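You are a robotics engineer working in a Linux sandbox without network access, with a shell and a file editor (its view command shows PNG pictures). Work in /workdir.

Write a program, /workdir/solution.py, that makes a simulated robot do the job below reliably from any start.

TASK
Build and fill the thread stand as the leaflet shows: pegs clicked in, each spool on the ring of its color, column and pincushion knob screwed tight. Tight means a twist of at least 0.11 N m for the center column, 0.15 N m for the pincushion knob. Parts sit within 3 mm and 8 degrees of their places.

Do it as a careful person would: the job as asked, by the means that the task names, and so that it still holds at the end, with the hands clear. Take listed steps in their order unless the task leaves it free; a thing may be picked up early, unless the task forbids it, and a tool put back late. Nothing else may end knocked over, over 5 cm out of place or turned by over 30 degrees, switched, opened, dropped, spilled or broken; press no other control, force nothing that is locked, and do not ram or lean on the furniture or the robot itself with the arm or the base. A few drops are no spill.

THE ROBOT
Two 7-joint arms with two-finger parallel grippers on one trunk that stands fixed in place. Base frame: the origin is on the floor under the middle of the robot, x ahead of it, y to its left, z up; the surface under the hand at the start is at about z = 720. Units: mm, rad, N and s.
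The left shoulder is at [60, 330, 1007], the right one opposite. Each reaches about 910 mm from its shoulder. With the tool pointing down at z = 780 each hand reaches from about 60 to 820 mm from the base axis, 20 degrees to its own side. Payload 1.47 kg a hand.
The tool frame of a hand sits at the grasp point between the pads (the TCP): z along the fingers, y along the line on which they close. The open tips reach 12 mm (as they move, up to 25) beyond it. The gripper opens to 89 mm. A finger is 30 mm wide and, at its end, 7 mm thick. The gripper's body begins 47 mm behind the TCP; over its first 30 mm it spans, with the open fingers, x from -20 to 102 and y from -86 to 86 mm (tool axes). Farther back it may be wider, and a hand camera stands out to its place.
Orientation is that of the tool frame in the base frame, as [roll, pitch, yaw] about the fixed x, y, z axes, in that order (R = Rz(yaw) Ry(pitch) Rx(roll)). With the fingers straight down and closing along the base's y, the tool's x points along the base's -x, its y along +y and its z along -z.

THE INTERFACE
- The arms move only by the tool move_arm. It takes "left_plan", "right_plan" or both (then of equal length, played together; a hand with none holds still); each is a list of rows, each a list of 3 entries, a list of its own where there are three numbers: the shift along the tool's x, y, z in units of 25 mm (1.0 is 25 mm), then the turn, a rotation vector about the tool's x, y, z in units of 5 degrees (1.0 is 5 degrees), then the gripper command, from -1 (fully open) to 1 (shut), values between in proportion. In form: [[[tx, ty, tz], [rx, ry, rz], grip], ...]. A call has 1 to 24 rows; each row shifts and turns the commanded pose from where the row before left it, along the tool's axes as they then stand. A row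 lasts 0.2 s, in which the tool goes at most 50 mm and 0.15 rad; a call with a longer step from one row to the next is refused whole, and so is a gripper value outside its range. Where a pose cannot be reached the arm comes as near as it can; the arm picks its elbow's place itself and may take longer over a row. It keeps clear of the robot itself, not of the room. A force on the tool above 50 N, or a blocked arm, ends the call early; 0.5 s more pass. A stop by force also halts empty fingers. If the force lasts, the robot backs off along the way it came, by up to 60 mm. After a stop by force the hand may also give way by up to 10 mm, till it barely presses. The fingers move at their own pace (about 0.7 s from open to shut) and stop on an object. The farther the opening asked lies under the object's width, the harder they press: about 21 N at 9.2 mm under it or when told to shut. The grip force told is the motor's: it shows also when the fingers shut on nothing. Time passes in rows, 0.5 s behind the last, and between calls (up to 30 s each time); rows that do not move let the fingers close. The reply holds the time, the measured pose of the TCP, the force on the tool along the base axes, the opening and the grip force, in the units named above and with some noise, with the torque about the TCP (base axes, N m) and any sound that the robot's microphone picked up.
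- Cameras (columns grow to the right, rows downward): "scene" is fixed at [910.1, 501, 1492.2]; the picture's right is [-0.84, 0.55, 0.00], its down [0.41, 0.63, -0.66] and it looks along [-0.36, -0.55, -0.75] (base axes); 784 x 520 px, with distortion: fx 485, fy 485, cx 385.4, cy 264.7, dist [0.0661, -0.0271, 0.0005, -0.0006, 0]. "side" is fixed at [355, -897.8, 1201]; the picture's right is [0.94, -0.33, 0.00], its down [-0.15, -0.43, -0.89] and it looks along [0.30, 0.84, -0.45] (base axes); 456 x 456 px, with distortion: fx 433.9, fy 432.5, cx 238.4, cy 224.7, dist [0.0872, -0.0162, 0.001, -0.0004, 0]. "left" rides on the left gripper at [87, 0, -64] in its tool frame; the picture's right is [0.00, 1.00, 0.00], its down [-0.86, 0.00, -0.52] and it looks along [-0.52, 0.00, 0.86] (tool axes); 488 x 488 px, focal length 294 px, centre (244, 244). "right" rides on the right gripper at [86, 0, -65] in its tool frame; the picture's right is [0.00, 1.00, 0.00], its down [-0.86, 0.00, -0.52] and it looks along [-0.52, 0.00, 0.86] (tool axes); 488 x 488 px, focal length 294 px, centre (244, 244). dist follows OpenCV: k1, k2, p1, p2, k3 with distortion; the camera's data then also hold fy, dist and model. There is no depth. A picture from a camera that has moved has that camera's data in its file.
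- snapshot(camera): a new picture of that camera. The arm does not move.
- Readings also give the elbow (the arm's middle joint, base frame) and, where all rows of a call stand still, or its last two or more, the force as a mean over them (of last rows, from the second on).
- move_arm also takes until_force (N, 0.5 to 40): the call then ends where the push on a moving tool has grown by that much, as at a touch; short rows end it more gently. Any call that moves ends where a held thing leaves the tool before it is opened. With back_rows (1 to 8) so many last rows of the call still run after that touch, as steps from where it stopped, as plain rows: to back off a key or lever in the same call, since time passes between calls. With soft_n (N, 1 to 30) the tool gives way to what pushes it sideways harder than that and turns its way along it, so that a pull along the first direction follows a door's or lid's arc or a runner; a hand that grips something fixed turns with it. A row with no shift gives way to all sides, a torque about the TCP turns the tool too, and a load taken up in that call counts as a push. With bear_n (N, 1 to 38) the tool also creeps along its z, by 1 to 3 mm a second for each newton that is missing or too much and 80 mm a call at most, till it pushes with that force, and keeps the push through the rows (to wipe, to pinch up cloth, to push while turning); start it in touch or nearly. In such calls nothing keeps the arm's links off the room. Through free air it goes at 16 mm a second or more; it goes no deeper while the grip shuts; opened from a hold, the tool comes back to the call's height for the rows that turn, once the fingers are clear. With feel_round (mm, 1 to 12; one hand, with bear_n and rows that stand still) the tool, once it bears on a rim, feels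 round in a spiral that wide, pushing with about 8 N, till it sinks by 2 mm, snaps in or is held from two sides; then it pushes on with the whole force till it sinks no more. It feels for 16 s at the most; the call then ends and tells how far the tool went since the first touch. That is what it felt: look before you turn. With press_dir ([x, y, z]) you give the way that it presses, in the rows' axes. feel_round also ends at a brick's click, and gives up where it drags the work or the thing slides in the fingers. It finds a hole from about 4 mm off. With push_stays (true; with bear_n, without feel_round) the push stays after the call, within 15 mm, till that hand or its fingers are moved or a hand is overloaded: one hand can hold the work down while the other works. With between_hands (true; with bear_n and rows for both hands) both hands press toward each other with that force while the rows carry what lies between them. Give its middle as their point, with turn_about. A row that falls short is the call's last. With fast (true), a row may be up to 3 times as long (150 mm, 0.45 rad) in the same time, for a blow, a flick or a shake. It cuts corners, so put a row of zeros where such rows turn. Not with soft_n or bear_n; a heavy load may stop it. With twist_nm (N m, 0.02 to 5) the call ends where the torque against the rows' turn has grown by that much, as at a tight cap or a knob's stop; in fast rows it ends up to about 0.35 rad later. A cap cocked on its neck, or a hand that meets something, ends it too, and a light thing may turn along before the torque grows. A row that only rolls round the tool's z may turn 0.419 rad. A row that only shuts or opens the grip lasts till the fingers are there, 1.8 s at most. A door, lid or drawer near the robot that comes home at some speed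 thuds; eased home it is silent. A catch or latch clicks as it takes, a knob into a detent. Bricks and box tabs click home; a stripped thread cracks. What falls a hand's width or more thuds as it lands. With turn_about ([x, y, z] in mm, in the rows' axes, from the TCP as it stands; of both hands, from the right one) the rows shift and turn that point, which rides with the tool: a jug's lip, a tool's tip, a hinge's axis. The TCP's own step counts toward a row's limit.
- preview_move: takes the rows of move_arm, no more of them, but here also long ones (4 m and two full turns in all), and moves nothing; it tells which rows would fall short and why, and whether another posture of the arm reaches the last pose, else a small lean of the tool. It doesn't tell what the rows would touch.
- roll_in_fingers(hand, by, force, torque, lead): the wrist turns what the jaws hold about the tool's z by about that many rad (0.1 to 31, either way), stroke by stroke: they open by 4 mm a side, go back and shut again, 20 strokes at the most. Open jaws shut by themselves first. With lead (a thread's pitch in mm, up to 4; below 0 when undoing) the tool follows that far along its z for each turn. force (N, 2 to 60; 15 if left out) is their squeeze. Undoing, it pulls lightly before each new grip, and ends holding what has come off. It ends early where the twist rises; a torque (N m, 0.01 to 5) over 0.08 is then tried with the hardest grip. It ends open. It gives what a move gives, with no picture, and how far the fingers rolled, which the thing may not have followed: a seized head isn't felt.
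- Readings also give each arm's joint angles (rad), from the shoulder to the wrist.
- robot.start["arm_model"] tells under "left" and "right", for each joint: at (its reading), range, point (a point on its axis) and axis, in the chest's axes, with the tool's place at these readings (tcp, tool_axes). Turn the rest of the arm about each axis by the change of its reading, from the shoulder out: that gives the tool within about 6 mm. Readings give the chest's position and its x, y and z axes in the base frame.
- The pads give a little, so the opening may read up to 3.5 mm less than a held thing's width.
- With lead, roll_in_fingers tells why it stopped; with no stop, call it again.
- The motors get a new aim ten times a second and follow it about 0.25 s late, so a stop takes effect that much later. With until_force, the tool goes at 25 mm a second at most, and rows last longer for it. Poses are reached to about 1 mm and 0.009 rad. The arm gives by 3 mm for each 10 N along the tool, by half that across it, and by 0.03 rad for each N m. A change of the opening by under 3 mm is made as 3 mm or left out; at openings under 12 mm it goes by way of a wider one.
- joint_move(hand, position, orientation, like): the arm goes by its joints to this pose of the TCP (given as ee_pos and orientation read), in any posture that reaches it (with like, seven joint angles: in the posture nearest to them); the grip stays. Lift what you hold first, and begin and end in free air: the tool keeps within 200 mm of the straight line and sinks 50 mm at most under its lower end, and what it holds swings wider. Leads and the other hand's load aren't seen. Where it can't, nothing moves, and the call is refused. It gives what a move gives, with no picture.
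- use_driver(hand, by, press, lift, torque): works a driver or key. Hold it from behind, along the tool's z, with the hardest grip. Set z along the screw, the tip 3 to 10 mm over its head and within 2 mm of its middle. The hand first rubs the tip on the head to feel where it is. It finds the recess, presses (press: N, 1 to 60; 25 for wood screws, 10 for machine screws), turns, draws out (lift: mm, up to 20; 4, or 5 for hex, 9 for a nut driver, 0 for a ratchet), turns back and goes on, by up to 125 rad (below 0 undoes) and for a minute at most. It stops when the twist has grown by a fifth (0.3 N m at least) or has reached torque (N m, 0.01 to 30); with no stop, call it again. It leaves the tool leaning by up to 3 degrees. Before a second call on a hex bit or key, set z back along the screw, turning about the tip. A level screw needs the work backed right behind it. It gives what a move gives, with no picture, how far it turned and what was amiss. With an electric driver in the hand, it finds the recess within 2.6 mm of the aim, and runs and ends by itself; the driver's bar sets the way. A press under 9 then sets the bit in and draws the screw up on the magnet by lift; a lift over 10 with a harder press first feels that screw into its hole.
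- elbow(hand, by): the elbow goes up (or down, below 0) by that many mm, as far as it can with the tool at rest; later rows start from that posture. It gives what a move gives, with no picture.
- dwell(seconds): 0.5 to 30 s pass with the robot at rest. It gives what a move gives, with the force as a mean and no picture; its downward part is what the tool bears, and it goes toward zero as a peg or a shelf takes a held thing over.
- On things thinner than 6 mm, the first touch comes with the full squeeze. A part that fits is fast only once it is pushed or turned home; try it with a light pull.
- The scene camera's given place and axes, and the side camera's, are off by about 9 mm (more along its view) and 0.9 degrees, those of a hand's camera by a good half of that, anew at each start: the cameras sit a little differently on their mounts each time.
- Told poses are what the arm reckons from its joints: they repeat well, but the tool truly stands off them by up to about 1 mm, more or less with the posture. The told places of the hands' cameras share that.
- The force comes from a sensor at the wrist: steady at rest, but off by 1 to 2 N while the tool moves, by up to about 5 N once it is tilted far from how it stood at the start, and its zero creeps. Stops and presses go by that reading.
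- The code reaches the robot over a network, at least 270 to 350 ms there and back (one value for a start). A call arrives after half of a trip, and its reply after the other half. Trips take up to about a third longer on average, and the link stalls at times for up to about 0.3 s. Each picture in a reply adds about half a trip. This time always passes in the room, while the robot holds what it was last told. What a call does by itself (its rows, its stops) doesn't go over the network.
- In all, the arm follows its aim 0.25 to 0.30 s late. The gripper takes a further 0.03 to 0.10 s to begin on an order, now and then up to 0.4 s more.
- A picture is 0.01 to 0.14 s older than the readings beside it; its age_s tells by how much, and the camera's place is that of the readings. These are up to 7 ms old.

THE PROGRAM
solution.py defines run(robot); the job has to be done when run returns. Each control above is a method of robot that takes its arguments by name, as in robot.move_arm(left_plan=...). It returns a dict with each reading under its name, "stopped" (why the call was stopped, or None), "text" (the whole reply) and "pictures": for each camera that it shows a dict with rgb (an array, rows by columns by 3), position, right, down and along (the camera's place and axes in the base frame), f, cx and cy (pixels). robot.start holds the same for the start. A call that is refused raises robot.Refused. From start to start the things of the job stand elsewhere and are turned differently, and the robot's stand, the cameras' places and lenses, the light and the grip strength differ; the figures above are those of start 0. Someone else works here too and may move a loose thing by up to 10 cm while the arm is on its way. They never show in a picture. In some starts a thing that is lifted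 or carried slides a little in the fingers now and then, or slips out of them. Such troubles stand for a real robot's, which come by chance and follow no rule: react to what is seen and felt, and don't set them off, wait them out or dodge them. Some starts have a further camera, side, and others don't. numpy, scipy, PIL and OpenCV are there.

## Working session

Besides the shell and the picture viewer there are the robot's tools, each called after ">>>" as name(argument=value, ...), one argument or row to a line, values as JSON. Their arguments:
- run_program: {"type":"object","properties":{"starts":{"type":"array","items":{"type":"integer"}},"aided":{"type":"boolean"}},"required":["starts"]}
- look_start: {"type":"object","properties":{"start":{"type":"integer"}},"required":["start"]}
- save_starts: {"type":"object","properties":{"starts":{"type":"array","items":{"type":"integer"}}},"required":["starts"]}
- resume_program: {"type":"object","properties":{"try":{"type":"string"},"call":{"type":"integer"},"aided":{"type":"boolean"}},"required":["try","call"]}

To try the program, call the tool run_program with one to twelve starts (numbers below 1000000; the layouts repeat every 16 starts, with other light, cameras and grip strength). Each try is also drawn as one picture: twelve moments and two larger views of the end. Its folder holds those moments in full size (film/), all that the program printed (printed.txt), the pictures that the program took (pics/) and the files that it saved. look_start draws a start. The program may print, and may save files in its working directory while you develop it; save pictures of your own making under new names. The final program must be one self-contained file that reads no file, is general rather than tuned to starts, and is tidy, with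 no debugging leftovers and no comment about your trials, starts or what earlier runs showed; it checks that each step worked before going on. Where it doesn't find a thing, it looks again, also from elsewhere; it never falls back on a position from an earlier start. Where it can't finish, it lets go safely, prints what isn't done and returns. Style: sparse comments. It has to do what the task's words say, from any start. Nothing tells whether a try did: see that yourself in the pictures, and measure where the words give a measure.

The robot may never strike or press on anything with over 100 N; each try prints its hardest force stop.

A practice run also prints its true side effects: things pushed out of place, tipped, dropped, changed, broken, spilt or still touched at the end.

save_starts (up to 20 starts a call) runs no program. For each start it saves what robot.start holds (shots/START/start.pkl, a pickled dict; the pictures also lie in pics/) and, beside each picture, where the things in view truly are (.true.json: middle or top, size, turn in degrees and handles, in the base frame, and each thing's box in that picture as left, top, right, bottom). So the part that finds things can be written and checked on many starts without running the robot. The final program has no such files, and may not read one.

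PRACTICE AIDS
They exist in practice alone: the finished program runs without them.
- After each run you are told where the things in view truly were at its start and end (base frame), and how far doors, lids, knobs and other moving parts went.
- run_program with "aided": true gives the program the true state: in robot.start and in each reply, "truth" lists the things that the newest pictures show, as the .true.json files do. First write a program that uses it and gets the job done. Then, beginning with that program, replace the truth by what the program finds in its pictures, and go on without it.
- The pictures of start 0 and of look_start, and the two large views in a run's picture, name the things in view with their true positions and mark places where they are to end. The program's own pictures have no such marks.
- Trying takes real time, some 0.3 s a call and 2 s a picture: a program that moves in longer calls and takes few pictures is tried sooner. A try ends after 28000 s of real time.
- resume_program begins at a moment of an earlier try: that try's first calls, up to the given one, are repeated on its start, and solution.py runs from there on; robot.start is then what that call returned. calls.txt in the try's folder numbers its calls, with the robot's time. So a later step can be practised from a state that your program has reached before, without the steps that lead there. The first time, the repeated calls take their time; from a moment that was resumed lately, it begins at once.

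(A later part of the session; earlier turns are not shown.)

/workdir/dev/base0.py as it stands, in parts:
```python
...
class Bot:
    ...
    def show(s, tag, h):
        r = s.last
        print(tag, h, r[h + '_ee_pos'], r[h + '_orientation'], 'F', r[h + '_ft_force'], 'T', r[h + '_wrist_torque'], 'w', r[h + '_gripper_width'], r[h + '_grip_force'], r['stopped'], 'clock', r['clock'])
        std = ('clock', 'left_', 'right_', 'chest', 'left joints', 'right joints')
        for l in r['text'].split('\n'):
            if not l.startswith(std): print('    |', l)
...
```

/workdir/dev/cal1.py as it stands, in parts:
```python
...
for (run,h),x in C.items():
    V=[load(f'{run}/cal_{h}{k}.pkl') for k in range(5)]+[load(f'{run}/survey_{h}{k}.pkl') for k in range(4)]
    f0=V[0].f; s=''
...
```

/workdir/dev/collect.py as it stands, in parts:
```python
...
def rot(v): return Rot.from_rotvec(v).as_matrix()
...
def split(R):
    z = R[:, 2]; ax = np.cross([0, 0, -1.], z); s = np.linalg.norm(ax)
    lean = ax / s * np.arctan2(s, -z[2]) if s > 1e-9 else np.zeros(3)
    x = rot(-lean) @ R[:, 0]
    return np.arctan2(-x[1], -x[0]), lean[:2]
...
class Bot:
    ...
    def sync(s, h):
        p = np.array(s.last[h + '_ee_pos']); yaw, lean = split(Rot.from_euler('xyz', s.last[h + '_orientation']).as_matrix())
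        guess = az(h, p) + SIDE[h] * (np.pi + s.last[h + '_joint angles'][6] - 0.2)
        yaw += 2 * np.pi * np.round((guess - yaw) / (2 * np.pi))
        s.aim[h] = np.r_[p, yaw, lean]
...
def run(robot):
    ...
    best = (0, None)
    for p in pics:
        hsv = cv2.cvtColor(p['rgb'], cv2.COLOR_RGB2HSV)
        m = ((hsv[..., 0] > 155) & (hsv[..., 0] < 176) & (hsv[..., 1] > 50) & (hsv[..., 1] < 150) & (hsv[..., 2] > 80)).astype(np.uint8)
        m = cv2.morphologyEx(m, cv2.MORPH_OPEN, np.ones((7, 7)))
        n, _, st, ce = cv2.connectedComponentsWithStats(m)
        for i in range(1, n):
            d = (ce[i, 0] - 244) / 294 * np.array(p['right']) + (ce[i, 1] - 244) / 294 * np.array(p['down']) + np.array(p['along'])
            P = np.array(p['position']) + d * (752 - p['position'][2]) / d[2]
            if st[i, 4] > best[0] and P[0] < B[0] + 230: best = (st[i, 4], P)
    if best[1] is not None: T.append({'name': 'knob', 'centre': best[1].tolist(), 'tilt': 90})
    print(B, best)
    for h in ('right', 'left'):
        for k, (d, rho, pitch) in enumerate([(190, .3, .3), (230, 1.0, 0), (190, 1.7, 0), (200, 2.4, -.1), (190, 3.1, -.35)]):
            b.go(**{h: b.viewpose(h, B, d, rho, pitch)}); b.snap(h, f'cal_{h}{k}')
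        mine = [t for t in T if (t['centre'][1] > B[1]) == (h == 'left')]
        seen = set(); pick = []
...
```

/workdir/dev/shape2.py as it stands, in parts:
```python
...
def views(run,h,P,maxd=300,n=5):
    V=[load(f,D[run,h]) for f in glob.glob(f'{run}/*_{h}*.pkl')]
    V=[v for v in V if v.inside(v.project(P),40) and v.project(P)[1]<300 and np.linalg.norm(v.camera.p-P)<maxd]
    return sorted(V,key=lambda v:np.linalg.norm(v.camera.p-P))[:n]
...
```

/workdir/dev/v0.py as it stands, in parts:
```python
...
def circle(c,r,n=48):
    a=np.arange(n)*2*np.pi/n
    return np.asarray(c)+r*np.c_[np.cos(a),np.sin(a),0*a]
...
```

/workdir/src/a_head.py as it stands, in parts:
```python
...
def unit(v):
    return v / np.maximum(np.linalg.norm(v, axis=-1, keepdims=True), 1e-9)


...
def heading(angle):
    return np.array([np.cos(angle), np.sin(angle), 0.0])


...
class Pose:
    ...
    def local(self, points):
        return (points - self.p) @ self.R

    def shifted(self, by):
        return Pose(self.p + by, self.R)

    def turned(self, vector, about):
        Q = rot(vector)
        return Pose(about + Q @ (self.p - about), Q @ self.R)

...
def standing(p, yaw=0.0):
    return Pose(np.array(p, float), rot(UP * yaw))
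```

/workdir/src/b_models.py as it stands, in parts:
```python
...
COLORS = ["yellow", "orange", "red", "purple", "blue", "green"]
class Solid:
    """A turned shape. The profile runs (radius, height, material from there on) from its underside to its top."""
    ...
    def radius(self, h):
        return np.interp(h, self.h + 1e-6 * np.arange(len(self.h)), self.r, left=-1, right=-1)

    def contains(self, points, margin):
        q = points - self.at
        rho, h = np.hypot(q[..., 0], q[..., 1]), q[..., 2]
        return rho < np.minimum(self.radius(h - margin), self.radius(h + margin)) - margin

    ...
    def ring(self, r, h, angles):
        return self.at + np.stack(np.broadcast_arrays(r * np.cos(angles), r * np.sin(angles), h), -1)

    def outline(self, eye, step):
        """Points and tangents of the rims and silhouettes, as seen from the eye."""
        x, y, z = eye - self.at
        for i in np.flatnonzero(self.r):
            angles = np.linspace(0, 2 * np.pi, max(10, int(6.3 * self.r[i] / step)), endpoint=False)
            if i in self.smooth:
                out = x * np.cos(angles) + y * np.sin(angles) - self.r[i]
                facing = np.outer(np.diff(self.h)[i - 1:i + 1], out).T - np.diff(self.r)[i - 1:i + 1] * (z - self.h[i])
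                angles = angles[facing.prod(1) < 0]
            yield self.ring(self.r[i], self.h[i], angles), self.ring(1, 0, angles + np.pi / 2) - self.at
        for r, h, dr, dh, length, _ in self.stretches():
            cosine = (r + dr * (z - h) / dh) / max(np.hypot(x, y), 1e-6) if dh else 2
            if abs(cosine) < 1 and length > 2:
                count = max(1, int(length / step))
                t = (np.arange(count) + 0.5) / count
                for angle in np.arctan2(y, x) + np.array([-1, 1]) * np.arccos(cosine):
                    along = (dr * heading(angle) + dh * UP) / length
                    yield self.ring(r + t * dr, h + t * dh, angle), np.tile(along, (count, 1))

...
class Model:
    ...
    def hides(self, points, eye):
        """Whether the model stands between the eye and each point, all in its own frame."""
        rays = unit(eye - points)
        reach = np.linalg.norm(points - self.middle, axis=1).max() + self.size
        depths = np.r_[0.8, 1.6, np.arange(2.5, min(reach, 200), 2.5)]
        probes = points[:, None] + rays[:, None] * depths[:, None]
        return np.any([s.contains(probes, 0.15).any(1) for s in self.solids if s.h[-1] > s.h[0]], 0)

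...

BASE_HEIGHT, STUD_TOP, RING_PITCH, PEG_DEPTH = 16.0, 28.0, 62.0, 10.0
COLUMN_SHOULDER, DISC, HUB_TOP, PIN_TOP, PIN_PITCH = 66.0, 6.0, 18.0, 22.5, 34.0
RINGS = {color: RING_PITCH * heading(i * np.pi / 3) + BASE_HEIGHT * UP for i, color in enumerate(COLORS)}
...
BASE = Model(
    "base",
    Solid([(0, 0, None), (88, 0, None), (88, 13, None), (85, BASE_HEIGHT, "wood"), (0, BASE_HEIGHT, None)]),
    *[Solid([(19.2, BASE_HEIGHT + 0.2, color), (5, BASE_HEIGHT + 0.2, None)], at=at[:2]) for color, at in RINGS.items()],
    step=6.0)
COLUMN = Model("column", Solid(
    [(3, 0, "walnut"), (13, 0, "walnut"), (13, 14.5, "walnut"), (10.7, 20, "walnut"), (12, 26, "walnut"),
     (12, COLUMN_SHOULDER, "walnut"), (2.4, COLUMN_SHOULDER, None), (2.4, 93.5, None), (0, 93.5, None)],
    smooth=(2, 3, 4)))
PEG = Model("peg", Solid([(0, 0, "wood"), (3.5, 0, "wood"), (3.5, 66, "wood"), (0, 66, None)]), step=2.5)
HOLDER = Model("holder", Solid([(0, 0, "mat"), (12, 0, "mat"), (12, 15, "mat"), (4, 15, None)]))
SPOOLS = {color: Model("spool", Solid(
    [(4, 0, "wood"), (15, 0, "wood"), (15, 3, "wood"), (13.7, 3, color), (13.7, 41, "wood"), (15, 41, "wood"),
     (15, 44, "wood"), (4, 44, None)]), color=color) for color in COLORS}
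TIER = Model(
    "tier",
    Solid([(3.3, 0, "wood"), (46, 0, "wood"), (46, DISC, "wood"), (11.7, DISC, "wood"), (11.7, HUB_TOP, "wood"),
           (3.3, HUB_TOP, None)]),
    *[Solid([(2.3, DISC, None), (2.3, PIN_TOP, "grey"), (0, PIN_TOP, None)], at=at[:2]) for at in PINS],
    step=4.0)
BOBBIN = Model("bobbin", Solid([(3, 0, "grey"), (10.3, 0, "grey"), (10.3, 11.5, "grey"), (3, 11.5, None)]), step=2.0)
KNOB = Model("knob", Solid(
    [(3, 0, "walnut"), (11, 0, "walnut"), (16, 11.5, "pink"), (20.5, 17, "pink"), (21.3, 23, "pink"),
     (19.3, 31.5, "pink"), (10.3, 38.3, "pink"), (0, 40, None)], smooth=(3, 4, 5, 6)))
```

View /workdir/tmp/a.png

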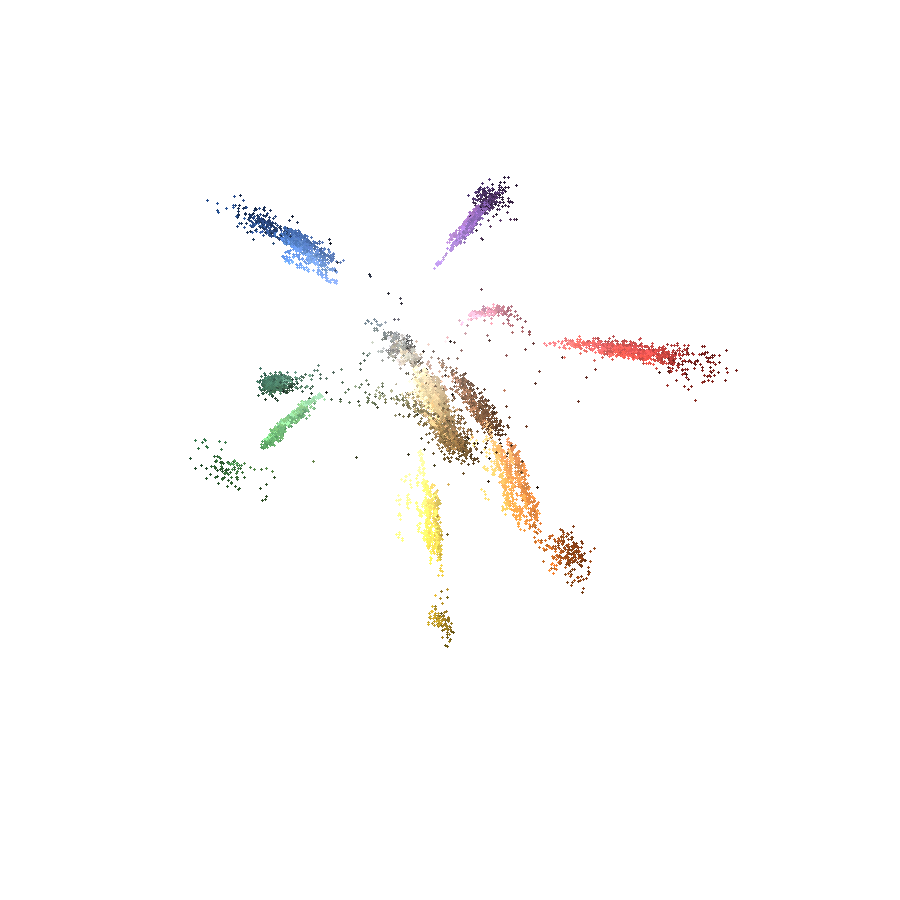

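```bash
cd /workdir; cat > src/c_view.py <<'E'
# ---------------------------------------------------------------- the gripper's shape

def tip_reach(width):
    return np.sqrt(55 ** 2 - (width / 2 - 8.8) ** 2) - 29.6


def finger_boxes(width):
    """Low and high corners, in the tool frame, of boxes that enclose the fingers and their links."""
    inner, tip = width / 2, tip_reach(width)
    one = [([-15, inner, tip - 18], [15, inner + 7.5, tip]),
           ([-15, inner, tip - 40], [15, inner + 13, tip - 18]),
           ([-16, inner, tip - 52], [16, inner + 27, tip - 40]),
           ([-20, inner, -95], [20, inner + 42, tip - 52])]
    mirrored = [([lo[0], -hi[1], lo[2]], [hi[0], -lo[1], hi[2]]) for lo, hi in one]
    return np.array(one + mirrored, float)


BODY_BOXES = np.array([([-20, -45, -77], [20, 45, -47]),
                       ([20, -46, -110], [103, 46, -47]),
                       ([-45, -62, -290], [50, 62, -77])], float)


def corners(boxes):
    return np.array([list(itertools.product(*box.T)) for box in boxes])


# ---------------------------------------------------------------- pictures

# Each material is a line of (red/green, blue/green, brightness), as logarithms and relative to the mat.
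MATERIALS = {
    "mat": [(0, 0, 0.5), (0.06, 0.02, -1.0)],
    "wood": [(0.59, 0.01, 0.9), (0.72, -0.27, -0.2)],
    "walnut": [(0.76, 0, 0.2), (0.9, -0.18, -0.6)],
    "grey": [(0.52, 0.15, 1.2), (0.49, 0.18, -0.4)],
    "black": [(0.5, 0.18, -0.9), (0.5, 0.18, -2.6)],
    "pink": [(0.76, 0.3, 0.9), (1.02, 0.3, 0)],
    "yellow": [(0.58, -0.44, 0.8), (0.68, -1.14, -0.3)],
    "orange": [(0.88, -0.32, 0.6), (1.22, -0.86, -0.4)],
    "red": [(1.2, 0.15, 0.4), (1.75, 0.08, -0.9)],
    "purple": [(0.7, 0.6, 0.5), (0.92, 0.87, -0.8)],
    "blue": [(0.22, 0.5, 0.5), (-0.1, 0.76, -0.7)],
    "green": [(0.14, -0.11, 0.5), (-0.25, -0.44, -0.6)],
}
LABEL = {name: i for i, name in enumerate(MATERIALS)}
UNSEEN = len(LABEL)
EDGE_BINS = 8


def shades(rgb):
    logs = np.log(cv2.GaussianBlur(rgb.astype(np.float32), (0, 0), 0.7) + 6)
    return np.dstack([logs[..., 0] - logs[..., 1], logs[..., 2] - logs[..., 1], logs.mean(-1)])


def mat_shade(images):
    shade = np.vstack([shades(rgb)[::4, ::4].reshape(-1, 3) for rgb in images])
    greenish = (shade[:, 0] < -0.25) & (shade[:, 1] < 0.05) & (shade[:, 1] > shade[:, 0])
    return np.median(shade[greenish], 0) if greenish.sum() > 200 else None


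def classify(rgb, white):
    weights = np.float32([1, 1, 0.22])
    shade = (shades(rgb) - np.float32(white)) * weights
    distances = []
    for start, end in np.float32(list(MATERIALS.values())) * weights:
        offset, line = shade - start, end - start
        along = np.clip(offset @ line / (line @ line), 0, 1)
        distances.append(((offset - along[..., None] * line) ** 2).sum(-1))
    return np.argmin(distances, 0).astype(np.uint8)


class View:
    """One picture of a hand camera, with its materials and edges."""

    def __init__(self, picture, tool, width, mount, white):
        self.rgb, self.tool, self.width = picture["rgb"], tool, width
        self.f, self.centre = picture["f"], np.array([picture["cx"], picture["cy"]])
        self.limit = np.array(self.rgb.shape[1::-1]) - 1
        u, _, vt = np.linalg.svd(np.array([picture["right"], picture["down"], picture["along"]], float).T)
        self.told = Pose(np.array(picture["position"], float), u @ vt)
        self.correct(mount)
        self.smooth = cv2.GaussianBlur(np.sqrt(self.rgb.astype(np.float32) + 8), (0, 0), 0.7)
        self.labels = classify(self.rgb, white)
        self.labels[[0, -1]] = self.labels[:, [0, -1]] = UNSEEN
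        for box in corners(finger_boxes(width)):
            box[:, 2] = np.maximum(box[:, 2], -50)
            outline = cv2.convexHull(self.project(tool(box)).round().astype(np.int32))
            cv2.fillConvexPoly(self.labels, outline, UNSEEN)
            cv2.polylines(self.labels, [outline], True, UNSEEN, 7)
        gx, gy = (cv2.Sobel(self.smooth, cv2.CV_32F, *order) / 8 for order in ((1, 0), (0, 1)))
        straight, diagonal = (gx * gx - gy * gy).sum(-1), 2 * (gx * gy).sum(-1)
        self.ridges = np.empty((EDGE_BINS, *straight.shape), np.uint8)
        for i, angle in enumerate(np.arange(EDGE_BINS) * 2 * np.pi / EDGE_BINS):
            power = np.maximum(np.cos(angle) * straight + np.sin(angle) * diagonal, 0)
            self.ridges[i] = 255 * cv2.GaussianBlur(power / (power + 0.04), (0, 0), 0.8)

    def correct(self, mount):
        self.camera = self.told @ Pose(mount[:3], rot(mount[3:]))

    def project(self, points):
        q = self.camera.local(points)
        return q[..., :2] / np.maximum(q[..., 2:], 1) * self.f + self.centre

    def index(self, points):
        pixels = np.clip(self.project(points) + 0.5, 0, self.limit).astype(int)
        return pixels[..., 1], pixels[..., 0]

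    def label(self, points):
        return self.labels[self.index(points)]

    def shows(self, model, pose):
        """The share of the model that lies in the picture and not behind the fingers."""
        return (self.label(pose(model.points)) != UNSEEN).mean()

    def normals(self, points, tangents):
        return unit((np.cross(points - self.camera.p, tangents) @ self.camera.R)[:, :2])

    def uncovered(self, points, others):
        seen = np.ones(len(points), bool)
        middle = points.mean(0) if len(points) else self.camera.p
        sight, spread = unit(self.camera.p - middle), np.linalg.norm(points - middle, axis=1).max(initial=0)
        for model, pose in others:
            offset = pose(model.middle) - middle
            if np.linalg.norm(offset - max(offset @ sight, 0) * sight) < model.size + spread:
                seen &= ~model.hides(pose.local(points), pose.local(self.camera.p))
        return seen

    def outline(self, model, pose, others=()):
        points, tangents = model.outline(pose.local(self.camera.p), 0.75 * model.step)
        points, tangents = pose(points), tangents @ pose.R.T
        seen = self.uncovered(points, others)
        return points[seen], self.normals(points[seen], tangents[seen])

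    def surface(self, model, pose, others=()):
        eye = pose.local(self.camera.p)
        seen = ((unit(eye - model.points) * model.normals).sum(1) > 0.3) & (model.materials != None)  # noqa: E711
        seen[seen] = ~model.hides(model.points[seen], eye) if seen.any() else []
        seen[seen] = self.uncovered(pose(model.points[seen]), others)
        return pose(model.points[seen]), model.materials[seen]

    def edges(self, points, normals, reach):
        """For each point, the offset in pixels to the best edge along its normal, and that edge's weight."""
        t = np.arange(-reach - 1.5, reach + 1.6, 0.5)
        at = (self.project(points)[:, None] + t[:, None] * normals[:, None]).astype(np.float32)
        profile = cv2.remap(self.smooth, at[..., 0], at[..., 1], cv2.INTER_LINEAR, borderMode=cv2.BORDER_REPLICATE)
        slope = np.linalg.norm(profile[:, 4:] - profile[:, :-4], axis=-1)
        before, here, after = slope[:, :-2], slope[:, 1:-1], slope[:, 2:]
        merit = np.sqrt(here) * ((here >= before) & (here > after)) / (1 + (t[3:-3] / reach) ** 2)
        best = (np.arange(len(points)), merit.argmax(1))
        nudge = 0.25 * (before - after)[best] / np.minimum((before - 2 * here + after)[best], -1e-6)
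        weight = here[best] / (here[best] + 0.5) * (merit[best] > 0) * (self.label(points) != UNSEEN)
        return t[3:-3][best[1]] + np.clip(nudge, -0.3, 0.3), weight


# ---------------------------------------------------------------- finding and measuring parts

def match(model, pose, views, shifts=np.zeros((1, 3)), others=()):
    """How well the views bear out the model at each shift of the pose, from 0 to 1."""
    hits, counts = {}, {}

    def tally(key, values, seen):
        hits[key] = hits.get(key, 0) + (values * seen).sum(1)
        counts[key] = counts.get(key, 0) + seen.sum(1)

    for view in views:
        points, materials = view.surface(model, pose, others)
        for material in set(materials):
            chosen = points[materials == material]
            thinning = 1 + len(chosen) // 60
            labels = view.label(chosen[::thinning] + shifts[:, None])
            tally(material, labels == LABEL[material], (labels != UNSEEN) * thinning)
        points, normals = view.outline(model, pose, others)
        bins = np.round(np.arctan2(normals[:, 1], normals[:, 0]) * EDGE_BINS / np.pi).astype(int) % EDGE_BINS
        index = view.index(points + shifts[:, None])
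        tally("edge", view.ridges[(bins, *index)] / 255, view.labels[index] != UNSEEN)
    if len(hits) < 2:
        return np.zeros(len(shifts))
    edge = hits.pop("edge") / (counts.pop("edge") + 8)
    weights = np.sqrt(list(counts.values())) + 1e-6
    shares = [(hits[key] + 0.1) / (counts[key] + 1) for key in counts]
    return edge * np.exp((weights * np.log(shares)).sum(0) / weights.sum(0))


def refine(model, pose, views, slack, others=(), axes=np.eye(3), reaches=(5, 4, 3, 2, 2)):
    """Fits the outline to the edges in the views. Slack: the expected error of the pose along and about the axes."""
    frame = np.kron(np.eye(2), axes)
    prior = frame @ np.diag(1 / np.square(slack)) @ frame.T
    moved = np.zeros(6)
    for reach in reaches:
        centre, rows = pose(model.middle), []
        for view in views:
            points, normals = view.outline(model, pose, others)
            if len(points):
                offsets, weights = view.edges(points, normals, reach)
                q = view.camera.local(points)
                slopes = np.c_[normals, -(normals * q[:, :2]).sum(1) / q[:, 2]] * view.f / q[:, 2:] @ view.camera.R.T
                rows.append(np.c_[slopes, np.cross(points - centre, slopes), offsets, weights * 150 / (len(points) + 30)])
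        if not rows:
            break
        rows = np.vstack(rows)
        slopes, offsets, step = rows[:, :6], rows[:, 6], np.zeros(6)
        for scale in np.array([1, 0.7, 0.5, 0.35, 0.25]) * reach:
            weighted = slopes.T * rows[:, 7] / (1 + ((slopes @ step - offsets) / scale) ** 2)
            step = np.linalg.solve(weighted @ slopes + prior, weighted @ offsets - prior @ moved)
        moved += step
        pose = pose.turned(step[3:], centre).shifted(step[:3])
    return pose


def grid(radius, step):
    line = np.arange(-round(radius / step), round(radius / step) + 1) * step
    return np.array([(x, y, 0.0) for x in line for y in line if np.hypot(x, y) <= radius + 1e-6])


def track(model, pose, views, slack, others=(), radius=5.0):
    """The model's pose near a guess, and its match."""
    shifts = grid(radius, max(1.0, radius / 8))
    pose = pose.shifted(shifts[match(model, pose, views, shifts, others).argmax()])
    pose = refine(model, pose, views, slack, others)
    return pose, match(model, pose, views, others=others)[0]
E
cat > dev/lib.py <<'E'
import sys, pickle, glob, os, time
import numpy as np
for f in sorted(glob.glob('/workdir/src/[a-d]_*.py')): exec(compile(open(f).read(),f,'exec'))
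np.set_printoptions(suppress=True,linewidth=200)
D=pickle.load(open('/workdir/tmp/cals2.pkl','rb')); WHITE={}
def load(f,cal=True):
    p=pickle.load(open(f,'rb')); h=p['hand']; run=os.path.dirname(f); r=p['reading']
    if (run,h) not in WHITE: WHITE[run,h]=mat_shade([pickle.load(open(f'{run}/survey_{h}{k}.pkl','rb'))['rgb'] for k in (0,3)])
    v=View(p,Pose(np.array(r[h+'_ee_pos']),Rotation.from_euler('xyz',r[h+'_orientation']).as_matrix()),r[h+'_gripper_width'],D[run,h][:6] if cal else np.zeros(6),WHITE[run,h]); v.truth=p.get('truth'); v.name=f; v.hand=h; return v
PAL=np.array([(70,90,20),(140,190,230),(20,50,110),(200,200,200),(0,0,0),(200,150,255),(0,255,255),(0,128,255),(0,0,255),(160,0,128),(255,80,0),(0,255,0),(90,0,60)],np.uint8)
def draw(m,pose,v,size=290,text='',others=()):
    c=pose(m.middle); u=v.project(c); s=max(m.size*1.15,20)*294/np.linalg.norm(v.camera.p-c); k=size/2/s
    im=cv2.warpAffine(v.rgb[...,::-1].copy(),np.array([[k,0,size/2-u[0]*k],[0,k,size/2-u[1]*k]]),(size,size),flags=cv2.INTER_CUBIC)
    for p in (v.project(v.outline(m,pose,others)[0])-u)*k+size/2: cv2.circle(im,tuple(np.round(p).astype(int)),1,(0,255,0) if m.color!='green' else (255,0,255),-1)
    cv2.putText(im,text,(3,12),0,.4,(0,255,255),1)
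    return im
def sheet(ims,out,cols=6):
    ims=list(ims)
    while len(ims)%cols: ims.append(ims[0]*0)
    cv2.imwrite(out,np.vstack([np.hstack(ims[i:i+cols]) for i in range(0,len(ims),cols)]))
E
cat > dev/t1.py <<'E'
import sys; sys.path.insert(0,'dev')
from lib import *
ims=[]
for f in ['1/hover_right_column1_3','4/hover_left_tier3_3','7/survey_right0','11/hover_right_column0_3','12/survey_right3','8/survey_right3']:
    t=time.time(); v=load(f'runs/005_start{f}.pkl'); print(time.time()-t)
    a=v.rgb[...,::-1].copy(); m=(v.labels==UNSEEN).astype(np.uint8); a[cv2.morphologyEx(m,cv2.MORPH_GRADIENT,np.ones((2,2)))>0]=(255,0,255)
    ims+=[cv2.resize(i,(440,440),interpolation=cv2.INTER_AREA) for i in (a,PAL[v.labels])]
sheet(ims,'tmp/a.png',4)
E
python3 dev/t1.py
```

```text
0.1682131290435791
0.1371474266052246
0.12134361267089844
0.12814617156982422
0.13530397415161133
0.13182711601257324
```

View /workdir/tmp/a.png

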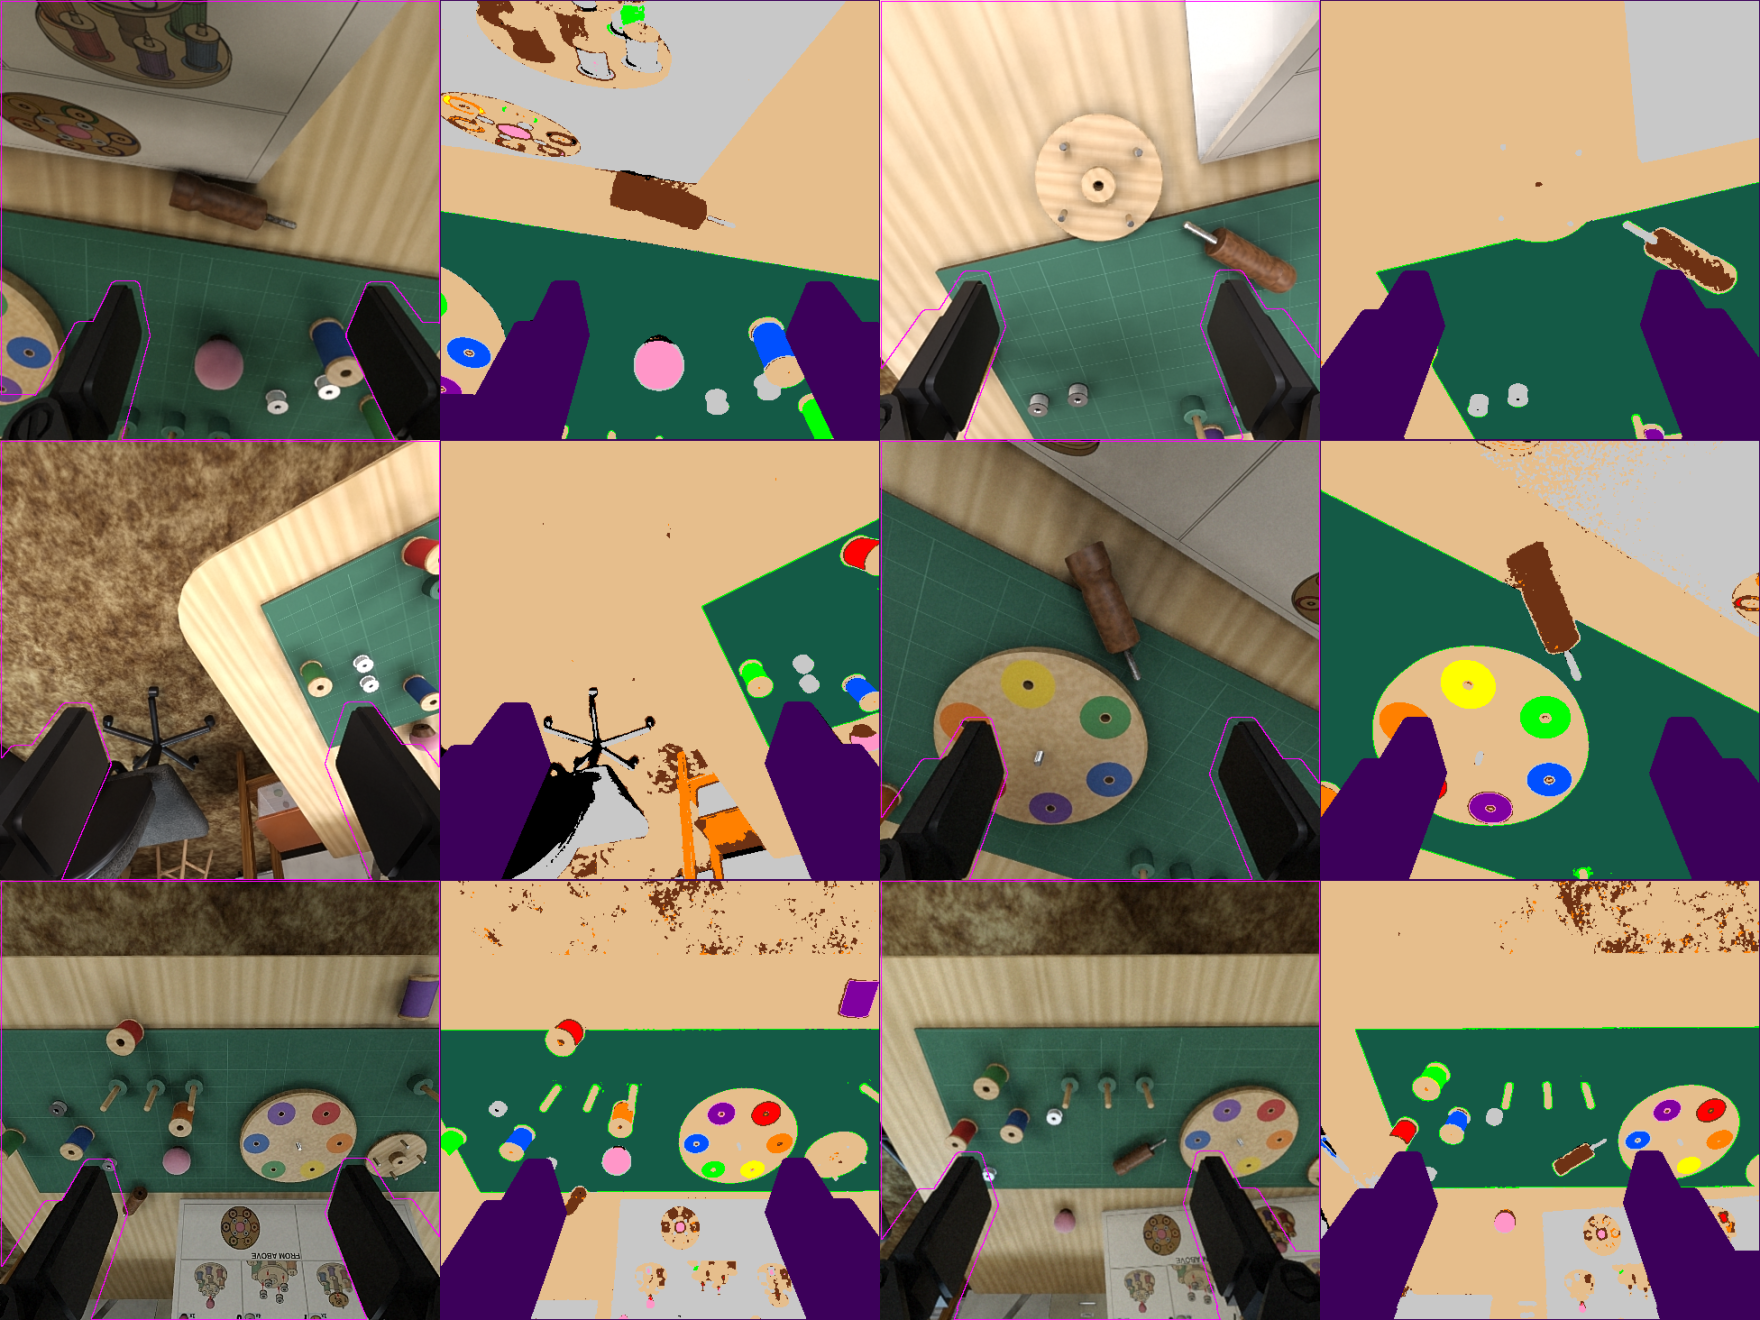

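```bash
cd /workdir; cat > src/d_world.py <<'E'
# ---------------------------------------------------------------- the work place

TABLE_GUESS, MAT_THICKNESS = 720.0, 6.0
LEAFLET_SLOPE, LEAFLET_HEIGHT = np.radians(60), 260.0
AREA = np.array([[380.0, -660.0], [960.0, 660.0]])
FOUND = 0.3


def on_plane(view, pixel, z):
    ray = view.camera.R @ np.r_[(np.asarray(pixel) - view.centre) / view.f, 1]
    return view.camera.p + ray * (z - view.camera.p[2]) / min(ray[2], -0.05)


def spot_rings(view, z):
    """The base's rough pose in one view, and the pixels of the rings that agree with it."""
    blobs = []
    for color in COLORS:
        mask = cv2.morphologyEx(np.uint8(view.labels == LABEL[color]), cv2.MORPH_OPEN, np.ones((3, 3)))
        _, _, stats, centres = cv2.connectedComponentsWithStats(mask)
        blobs += [(color, c, on_plane(view, c, z)) for c, s in zip(centres[1:], stats[1:]) if s[4] > 150]
    best = None, {}
    for (first, _, a), (second, _, b) in itertools.combinations(blobs, 2):
        seen, known = b - a, RINGS[second] - RINGS[first]
        if first == second or abs(np.linalg.norm(seen) / np.linalg.norm(known) - 1) > 0.1:
            continue
        pose = standing([0, 0, 0], np.arctan2(seen[1], seen[0]) - np.arctan2(known[1], known[0]))
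        pose = pose.shifted((a + b) / 2 - pose((RINGS[first] + RINGS[second]) / 2))
        agree = {color: pixel for color, pixel, at in blobs if np.linalg.norm(pose(RINGS[color]) - at) < 7}
        around = view.label(pose([108 * heading(angle) for angle in range(19)]))
        if len(agree) > max(3, len(best[1])) and (around == LABEL["mat"]).sum() > 0.4 * (around != UNSEEN).sum():
            best = pose, agree
    return best


def calibrate(views, z):
    """The camera's error on its mount and the base's pose, from views of the rings. None if too few show them."""
    sights = [(view, *spot_rings(view, z)) for view in views]
    sights = [sight for sight in sights if sight[2]]
    if len(sights) < 4:
        return None
    start = np.r_[np.zeros(6), sights[0][1].p, sights[0][1].yaw]
    slack = np.r_[[10] * 3, [0.02] * 3, 100, 100, 10, 1]

    def solve(guess, marks, scale):
        def errors(x):
            parts = [(x - start) / slack]
            for view, points, pixels, normals in marks:
                view.correct(x[:6])
                error = view.project(standing(x[6:9], x[9])(points)) - pixels
                parts.append(error.ravel() if normals is None else (error * normals).sum(1))
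            return np.concatenate(parts)
        return least_squares(errors, guess, loss="cauchy", f_scale=scale, x_scale=slack).x

    x = solve(start, [(view, [RINGS[c] for c in rings], np.array(list(rings.values())), None)
                      for view, _, rings in sights], 3.0)
    spokes = np.array([heading(angle) for angle in np.linspace(0, 2 * np.pi, 40, endpoint=False)] * 6)
    points = np.repeat(list(RINGS.values()), 40, 0) + RING_RADIUS * spokes
    inner = np.hypot(*points[:, :2].T) < 76
    points, tangents = points[inner], np.cross(UP, spokes[inner])
    for reach in (4, 3, 2):
        base, marks = standing(x[6:9], x[9]), []
        for view, _, _ in sights:
            view.correct(x[:6])
            normals = view.normals(base(points), tangents @ base.R.T)
            offsets, weights = view.edges(base(points), normals, reach)
            pixels = view.project(base(points)) + offsets[:, None] * normals
            marks.append((view, points, pixels, normals * weights[:, None]))
        x = solve(x, marks, 0.4)
    return x[:6], standing(x[6:9], x[9])


def floor_map(views, material, z, step):
    """Cells on a level, and the share of the views that show the material at each."""
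    xs, ys = (np.arange(lo, hi, step) for lo, hi in AREA.T)
    cells = np.stack(np.broadcast_arrays(xs[:, None], ys, z), -1)
    labels = np.array([view.label(cells) for view in views])
    return cells, (labels == LABEL[material]).sum(0) / np.maximum((labels != UNSEEN).sum(0), 1)


def largest_patch(mask):
    count, patches, stats, _ = cv2.connectedComponentsWithStats(
        cv2.morphologyEx(np.uint8(mask), cv2.MORPH_OPEN, np.ones((3, 3))))
    return patches == (1 + stats[1:, 4].argmax() if count > 1 else -1)


@dataclass(eq=False)
class Part:
    model: Model
    pose: Pose = None
    seat: object = None

    @property
    def name(self):
        return f"{self.model.color} spool" if self.model.color else self.model.kind

    @property
    def centre(self):
        return self.pose(self.model.middle)


class World:
    """What stands where."""

    def __init__(self, base, views):
        self.base = base
        self.mat_z = base.p[2]
        self.table_z = self.mat_z - MAT_THICKNESS
        cells, share = floor_map(views, "mat", self.mat_z, 2.0)
        centre, size, angle = cv2.minAreaRect(np.float32(cells[largest_patch(share > 0.5)][:, :2]))
        self.mat, self.mat_size = standing([*centre, self.mat_z], np.radians(angle)), np.array(size) + 2
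        self.leaflet, self.leaflet_width = self.find_leaflet(views)
        self.leaflet_points = self.cover_leaflet()
        self.holders = []
        self.parts = []

    def find_leaflet(self, views):
        cells, share = floor_map(views, "grey", self.table_z, 2.0)
        patch = largest_patch((share > 0.5) & (cells[..., 0] > self.base.p[0] + BASE.radius))
        columns = np.flatnonzero(patch.any(0))
        if len(columns) < 50:
            return None, 0
        x, y = cells[patch.argmax(0)[columns], columns, :2].T
        front = x < np.median(x) + 15
        for tolerance in (6, 4, 3, 3):
            line = np.polyfit(y[front], x[front], 1)
            front = np.abs(np.polyval(line, y) - x) < tolerance
        middle = (y[front].min() + y[front].max()) / 2
        return standing([np.polyval(line, middle) - 1, middle, self.table_z], -np.arctan(line[0])), np.ptp(y[front])

    def cover_leaflet(self):
        if self.leaflet is None:
            return np.zeros((0, 3))
        half, points = self.leaflet_width / 2, []
        for z in np.arange(0, LEAFLET_HEIGHT, 6.0):
            x = z / np.tan(LEAFLET_SLOPE)
            points += [(x, y, z) for y in np.linspace(-half, half, 60)]
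            points += [(back, y, z) for back in np.arange(x, 200, 12) for y in (-half, half)]
        return self.leaflet(points)

    def on_leaflet(self, points):
        if self.leaflet is None:
            return np.zeros(points.shape[:-1], bool)
        q = self.leaflet.local(points)
        return (q[..., 0] > 0) & (np.abs(q[..., 1]) < self.leaflet_width / 2)

    def inside_mat(self, points):
        return (self.mat_size / 2 - np.abs(self.mat.local(points)[..., :2])).min(-1)

    def ground(self, points):
        """The height of whatever lies under the points: table, mat or base."""
        on_base = np.linalg.norm((points - self.base.p)[..., :2], axis=-1) < BASE.radius
        return self.table_z + MAT_THICKNESS * (self.inside_mat(points) > 0) + BASE_HEIGHT * on_base

    def things(self, *left_out):
        return ([(BASE, self.base)] + [(HOLDER, pose) for pose in self.holders]
                + [(part.model, part.pose) for part in self.parts if part.pose and part not in left_out])

    def level_under(self, model, pose):
        """The ground's height under the part, or None where it straddles an edge."""
        points = pose(model.hull)
        heights = self.ground(points[:, None] + np.array([[2, 2, 0], [-2, -2, 0], [2, -2, 0], [-2, 2, 0]]))
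        return heights.max() if np.ptp(heights) < 1 else None

    def settle(self, model, pose, views, others=(), radius=5.0):
        """Measures a loose part, knowing that on even ground it must stand or lie level."""
        pose, score = track(model, pose, views, [8, 8, 4, 0.2, 0.2, 0.3], others, radius)
        level = self.level_under(model, pose)
        rest = min(rest_tilts(model), key=lambda tilt: abs(tilt - pose.tilt))
        if level is not None and abs(rest - pose.tilt) < 0.35:
            sideways = unit(np.cross(UP, pose.axis))
            flat = pose.turned(sideways * (rest - pose.tilt), pose(model.middle))
            flat = flat.shifted(UP * (level - flat(model.hull)[:, 2].min()))
            flat, flat_score = track(model, flat, views, [8, 8, 0.7, 0.006, 0.006, 0.3], others, 3.0)
            if flat_score > 0.8 * score:
                return flat, flat_score
        return pose, score

    def search(self, model, views, others, count=1, near=None, radius=130):
        """Up to count places where the views show such a part, best first."""
        plain = Model("tier", model.solids[0], step=model.step) if model is TIER else model
        spacing = 48 if model is TIER else 24
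        hints = []
        for spot in self.likely_spots(model, views, spacing):
            if near is not None and np.linalg.norm((spot - near)[:2]) > radius + spacing:
                continue
            shifts = grid(0.72 * spacing, 2.4)
            shifts[:, 2] = self.ground(spot + shifts)
            shifts = shifts[~self.on_leaflet(spot + shifts)]
            close = closest_views(views, spot + UP * self.mat_z)
            for pose in rest_poses(model) if len(shifts) else ():
                pose = pose.shifted(spot + UP * shifts[0, 2])
                scores = match(plain, pose, close, shifts - UP * shifts[0, 2])
                hints.append((scores.max(), pose.shifted(shifts[scores.argmax()] - UP * shifts[0, 2])))
        found, others = [], list(others)
        for _, pose in sorted(hints, key=lambda hint: -hint[0])[:3 + 4 * count]:
            close = closest_views(views, pose(model.middle))
            if model is TIER:
                pose, _ = self.settle(plain, pose, close, others)
                pose = max((pose @ standing([0, 0, 0], yaw) for yaw in np.radians(np.arange(0, 90, 3))),
                           key=lambda turned: match(model, turned, close)[0])
            found.append(self.settle(model, pose, close, others, 3.0))
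        chosen = []
        for pose, score in sorted(found, key=lambda hit: -hit[1]):
            if score > FOUND and len(chosen) < count and not any(overlap(model, pose, *other) for other in others):
                chosen.append((pose, score))
                others.append((model, pose))
        return chosen

    def likely_spots(self, model, views, spacing):
        material = model.color or {"column": "walnut", "knob": "pink", "bobbin": "grey"}.get(model.kind, "wood")
        height = {"peg": 45, "knob": 22, "spool": 15}.get(model.kind, 5)
        cells, share = floor_map(views, material, self.mat_z + height, 3.0)
        if model is PEG:
            share = share * (self.inside_mat(cells) > -10)
        share = cv2.blur(share * ~self.on_leaflet(cells), (2, 2) if model is PEG else (3, 3))
        size = spacing // 3
        best = cv2.dilate(share, np.ones((size, size)), anchor=(size // 2, size // 2))[::size, ::size]
        spots = cells[::size, ::size] * [1, 1, 0]
        if model in (PEG, TIER):
            best[np.linalg.norm((spots - self.base.p)[..., :2], axis=-1) < BASE.radius - 20] = 0
        return spots[best > 0.4]


def closest_views(views, point, count=4):
    showing = [view for view in views if (view.label(point + grid(10, 10)) != UNSEEN).any()]
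    return sorted(showing, key=lambda view: np.linalg.norm(view.camera.p - point))[:count]


def rest_tilts(model):
    return {"tier": [0], "knob": [0, 1.12], "column": [0, 1.585]}.get(model.kind, [0, np.pi / 2, np.pi])


def rest_poses(model):
    """The ways in which a part can stand or lie, with its middle over the origin."""
    turns = {"column": np.arange(0, 360, 12), "knob": np.arange(0, 360, 30), "spool": np.arange(0, 180, 15)}
    poses = []
    for tilt in rest_tilts(model)[:2]:
        for turn in np.radians(turns.get(model.kind, [])) if tilt else [0]:
            pose = Pose(np.zeros(3), rot(heading(turn) * tilt))
            poses.append(pose.shifted(-pose(model.middle) * [1, 1, 0] - UP * pose(model.hull)[:, 2].min()))
    return poses


def overlap(model, pose, other, other_pose):
    if other is HOLDER or np.linalg.norm(pose(model.middle) - other_pose(other.middle)) > model.size + other.size:
        return False
    return any(b.solids[0].contains(q.local(p(a.solids[0].core())), 0).mean() > 0.2
               for a, p, b, q in ((model, pose, other, other_pose), (other, other_pose, model, pose)))
E
python3 - <<'E'
s=open('/workdir/src/b_models.py').read()
s=s.replace('''    def outline(self, eye, step):
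        """Points and tangents''','''    def core(self):
        h = np.linspace(self.h[0], self.h[-1], 9)[1:-1, None]
        return self.ring(0.6 * self.radius(h), h, np.arange(6)).reshape(-1, 3)

    def outline(self, eye, step):
        """Points and tangents''')
s=s.replace("BASE_HEIGHT, STUD_TOP, RING_PITCH, PEG_DEPTH = 16.0, 28.0, 62.0, 10.0","BASE_HEIGHT, STUD_TOP, RING_PITCH, RING_RADIUS, PEG_DEPTH = 16.0, 28.0, 62.0, 19.2, 10.0")
s=s.replace("*[Solid([(19.2, BASE_HEIGHT + 0.2, color), (5, BASE_HEIGHT + 0.2, None)], at=at[:2]) for color, at in RINGS.items()],","*[Solid([(RING_RADIUS, BASE_HEIGHT, color), (4, BASE_HEIGHT, None)], at=at[:2]) for color, at in RINGS.items()],")
open('/workdir/src/b_models.py','w').write(s)
E
cat > dev/t2.py <<'E'
import sys; sys.path.insert(0,'dev')
from lib import *
def survey(run):
    V=[];B={}
    for h in ('left','right'):
        C=[load(f'{run}/cal_{h}{k}.pkl',False) for k in range(5)]; S=[load(f'{run}/survey_{h}{k}.pkl',False) for k in range(4)]
        m,B[h]=calibrate(C+S,742)
        for v in S: v.correct(m)
        V+=S
    return World(B['right'],V),V,B
if __name__=='__main__':
  ims=[]
  for s in sys.argv[2:]:
    run=f'runs/005_start{s}'; t=time.time(); w,V,B=survey(run)
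    print(s,'base',w.base.p.round(1),B['left'].p.round(1),'mat',(w.mat.p-w.base.p).round(1),w.mat_size.round(),round(np.degrees(w.mat.yaw),1),'leaf',(w.leaflet.p-w.base.p).round(1),round(w.leaflet_width),round(np.degrees(w.leaflet.yaw),1),'t%.1f'%(time.time()-t))
    T=list({(t['name'],tuple(t['centre'])):t for v in V for t in v.truth}.values()); out=''
    for m,n in [(k,1) for k in SPOOLS.values()]+[(KNOB,1),(COLUMN,1),(BOBBIN,4),(TIER,1),(PEG,6)]:
        t=time.time(); F=w.search(m,V,w.things(),n+1); out+=' %s(%.0fs):'%(m.color or m.kind,time.time()-t)
        for i,(p,sc) in enumerate(F):
            c=p(m.middle); tt=[t for t in T if m.kind in t['name'].split()[-1]]; t=min(tt,key=lambda t:np.linalg.norm(c-t['centre'])) if tt else None
            e=np.linalg.norm(c-t['centre']) if t else 99
            out+=' %s%.2f'%('EXTRA'*(i>=n),sc)+('/%.1f'%e if e<30 else '')+('/%d:%d'%(np.degrees(p.tilt),t['tilt'] if e<30 else -1) if p.tilt>.04 or (e<30 and t['tilt']>2) else '')
            if i<n: w.parts.append(Part(m,p))
            if i>=n or m in (KNOB,COLUMN,TIER) or p.tilt>.04: ims.append(draw(m,p,closest_views(V,c)[0],150,'%s %.2f'%(s,sc)))
        if len(F)<n: out+=' MISSING'
    print(out)
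  sheet(ims,sys.argv[1],12)
E
export OMP_NUM_THREADS=1; (python3 dev/t2.py tmp/a.png 1 4 5 7 > tmp/o1 2>&1 & python3 dev/t2.py tmp/b.png 8 11 12 15 > tmp/o2 2>&1; wait); cat tmp/o1 tmp/o2
```

```text
1 base [645.  -13.9 725.2] [645.9 -15.  726.4] mat [-20.   -0.1   0. ] [874. 292.] 90.0 leaf [182.    8.9  -6. ] 358 1.4 t2.7
 yellow(3s): 0.86/1.2 orange(5s): 0.73/2.2/3:0 red(2s): 0.79/1.6 purple(2s): 0.68/1.1 blue(3s): 0.72/1.7 green(3s): 0.77/1.5 knob(2s): 0.82/40:-1 column(11s): 0.70/2.1/91:91 bobbin(2s): 0.90/1.5 0.87/1.5 0.85/1.6 0.80/0.8/19:19 EXTRA0.38/34:-1 tier(15s): 0.53/2.3 EXTRA0.34 peg(2s): 0.73/8:-1 0.72/7:-1 0.69/6:-1 0.64/10:-1 0.62/10:-1 0.57/1.8 EXTRA0.56
4 base [ 645.1 -116.2  725.5] [ 643.8 -115.5  726.9] mat [-20.1   1.2   0. ] [296. 876.] 0.0 leaf [160.4   2.2  -6. ] 420 -1.7 t2.6
 yellow(3s): 0.81/1.8 orange(3s): 0.74/1.0/90:90 red(3s): 0.77/1.3 purple(2s): 0.70/0.7 blue(2s): 0.76/1.4 green(2s): 0.67/1.9/90:90 knob(1s): 0.54/64:-1 column(6s): 0.51/1.6/90:91 bobbin(2s): 0.89/1.4 0.88/1.4 0.85/1.5 0.81/1.8 tier(16s): 0.59/0.8/3:4 peg(3s): 0.57/1.3 0.57/1.6 0.57 0.57/1.5 0.56/1.5 0.53 EXTRA0.41/9:-1
5 base [695.2 -16.9 725. ] [693.9 -15.8 725.8] mat [-21.2   0.9   0. ] [294. 878.] 0.0 leaf [183.8  23.9  -6. ] 418 5.5 t2.7
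 yellow(4s): 0.89/1.2 orange(6s): 0.86/1.2/2:0 red(3s): 0.80/2.3 purple(3s): 0.71/1.4 blue(3s): 0.72/2.6 green(2s): 0.76/3.1/13:13 knob(2s): 0.56/2:-1 column(16s): 0.59/1.6/90:91 bobbin(2s): 0.89/0.7 0.88/1.0 0.84/2.7 0.59/2.8 EXTRA0.31 tier(18s): 0.79/1.6 peg(3s): 0.71/9:-1 0.67/8:-1 0.64/12:-1 0.58/2.9 0.58 0.57/1.4 EXTRA0.57
7 base [696.1  35.3 726. ] [694.3  33.4 726.1] mat [-23.1  -1.3   0. ] [292. 874.] 0.0 leaf [175.2  20.7  -6. ] 416 0.9 t2.8
 yellow(3s): 0.88/1.7 orange(5s): 0.78/1.6 red(2s): 0.82/0.9 purple(3s): 0.71/1.6 blue(4s): 0.78/0.9 green(3s): 0.76/0.6 knob(2s): 0.69/64:-1 column(20s): 0.54/26.7/90:91 bobbin(2s): 0.91/2.1 0.86/1.2 0.86/0.9 0.65/2.3 tier(15s): 0.80/2.1 peg(3s): 0.71 0.70/3:-1 0.60 0.57 0.56/1.3 0.56/1.4 EXTRA0.52
8 base [644.1  85.3 725.9] [644.8  84.8 726.2] mat [-21.1  -0.3   0. ] [292. 876.] 0.0 leaf [178.1   1.7  -6. ] 414 6.7 t2.7
 yellow(2s): 0.89/0.6 orange(5s): 0.90/0.2 red(2s): 0.78/0.9 purple(2s): 0.69/0.9/90:90 EXTRA0.45 blue(3s): 0.76/0.9 green(2s): 0.77/1.1 knob(2s): 0.54 column(17s): 0.58/0.8/90:91 bobbin(2s): 0.92/0.3 0.89/1.1 0.87/0.9 0.57/0.9 EXTRA0.33 tier(14s): 0.80/0.6 EXTRA0.32 peg(3s): 0.59 0.57/0.5 0.57 0.55 0.55/0.9 0.54/0.8 EXTRA0.54/0.4
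11 base [646.8 -16.6 725.8] [644.3 -15.8 726. ] mat [-21.5   0.8   0. ] [296. 878.] 0.2 leaf [184.5 -15.4  -6. ] 420 -2.4 t2.8
 yellow(3s): 0.77/1.4 orange(5s): 0.84/1.9 EXTRA0.42 red(2s): 0.67/2.6/90:90 EXTRA0.46 purple(3s): 0.73/1.1 blue(3s): 0.76/2.3 green(2s): 0.78/2.1 knob(1s): 0.64/64:-1 column(17s): 0.63/3.1/87:88 bobbin(1s): 0.91/1.4 0.88/1.1 0.85/2.5 0.84/2.4 EXTRA0.32/38:-1 tier(17s): 0.58/1.3/5:6 peg(3s): 0.72/7:-1 0.72/9:-1 0.70/11:-1 0.70/10:-1 0.69/7:-1 0.68/10:-1 EXTRA0.63/6:-1
12 base [645.2 -16.7 726. ] [643.9 -16.4 726.5] mat [-21.5   0.7   0. ] [293. 879.] 0.2 leaf [153.1  20.7  -6. ] 416 -0.8 t2.9
 yellow(4s): 0.89/1.2 orange(7s): 0.81/1.6 red(2s): 0.77/1.3 purple(2s): 0.66/1.2/89:90 blue(4s): 0.80/1.6 green(3s): 0.75/1.9 knob(2s): 0.78/64:-1 column(17s): 0.69/1.5/98:98 bobbin(1s): 0.91/1.5 0.90/1.1 0.85/1.6 0.80/1.5 EXTRA0.37/42:-1 tier(15s): 0.80/1.9 peg(2s): 0.73/12:-1 0.73/7:-1 0.73/9:-1 0.72/10:-1 0.70/8:-1 0.69/10:-1 EXTRA0.59/7.0
15 base [646.   85.1 726. ] [645.4  84.  727.4] mat [-21.   -1.1   0. ] [874. 292.] 90.0 leaf [169.3   2.9  -6. ] 416 -0.5 t2.6
 yellow(2s): 0.88/1.3 orange(6s): 0.87/1.4 red(2s): 0.68/0.9/89:90 purple(3s): 0.71/1.1 blue(3s): 0.72/1.6 green(2s): 0.79/1.9/2:0 knob(2s): 0.65/45:-1 column(11s): 0.60/1.4/87:88 bobbin(2s): 0.90/1.5 0.89/1.2 0.89/1.6 0.89/1.5 EXTRA0.32/30:-1 tier(12s): 0.69/1.5/6:7 EXTRA0.31 peg(2s): 0.76/6:-1 0.57/0.5 0.56/1.0 0.54 0.53/0.5 0.53/1.0 EXTRA0.41
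```

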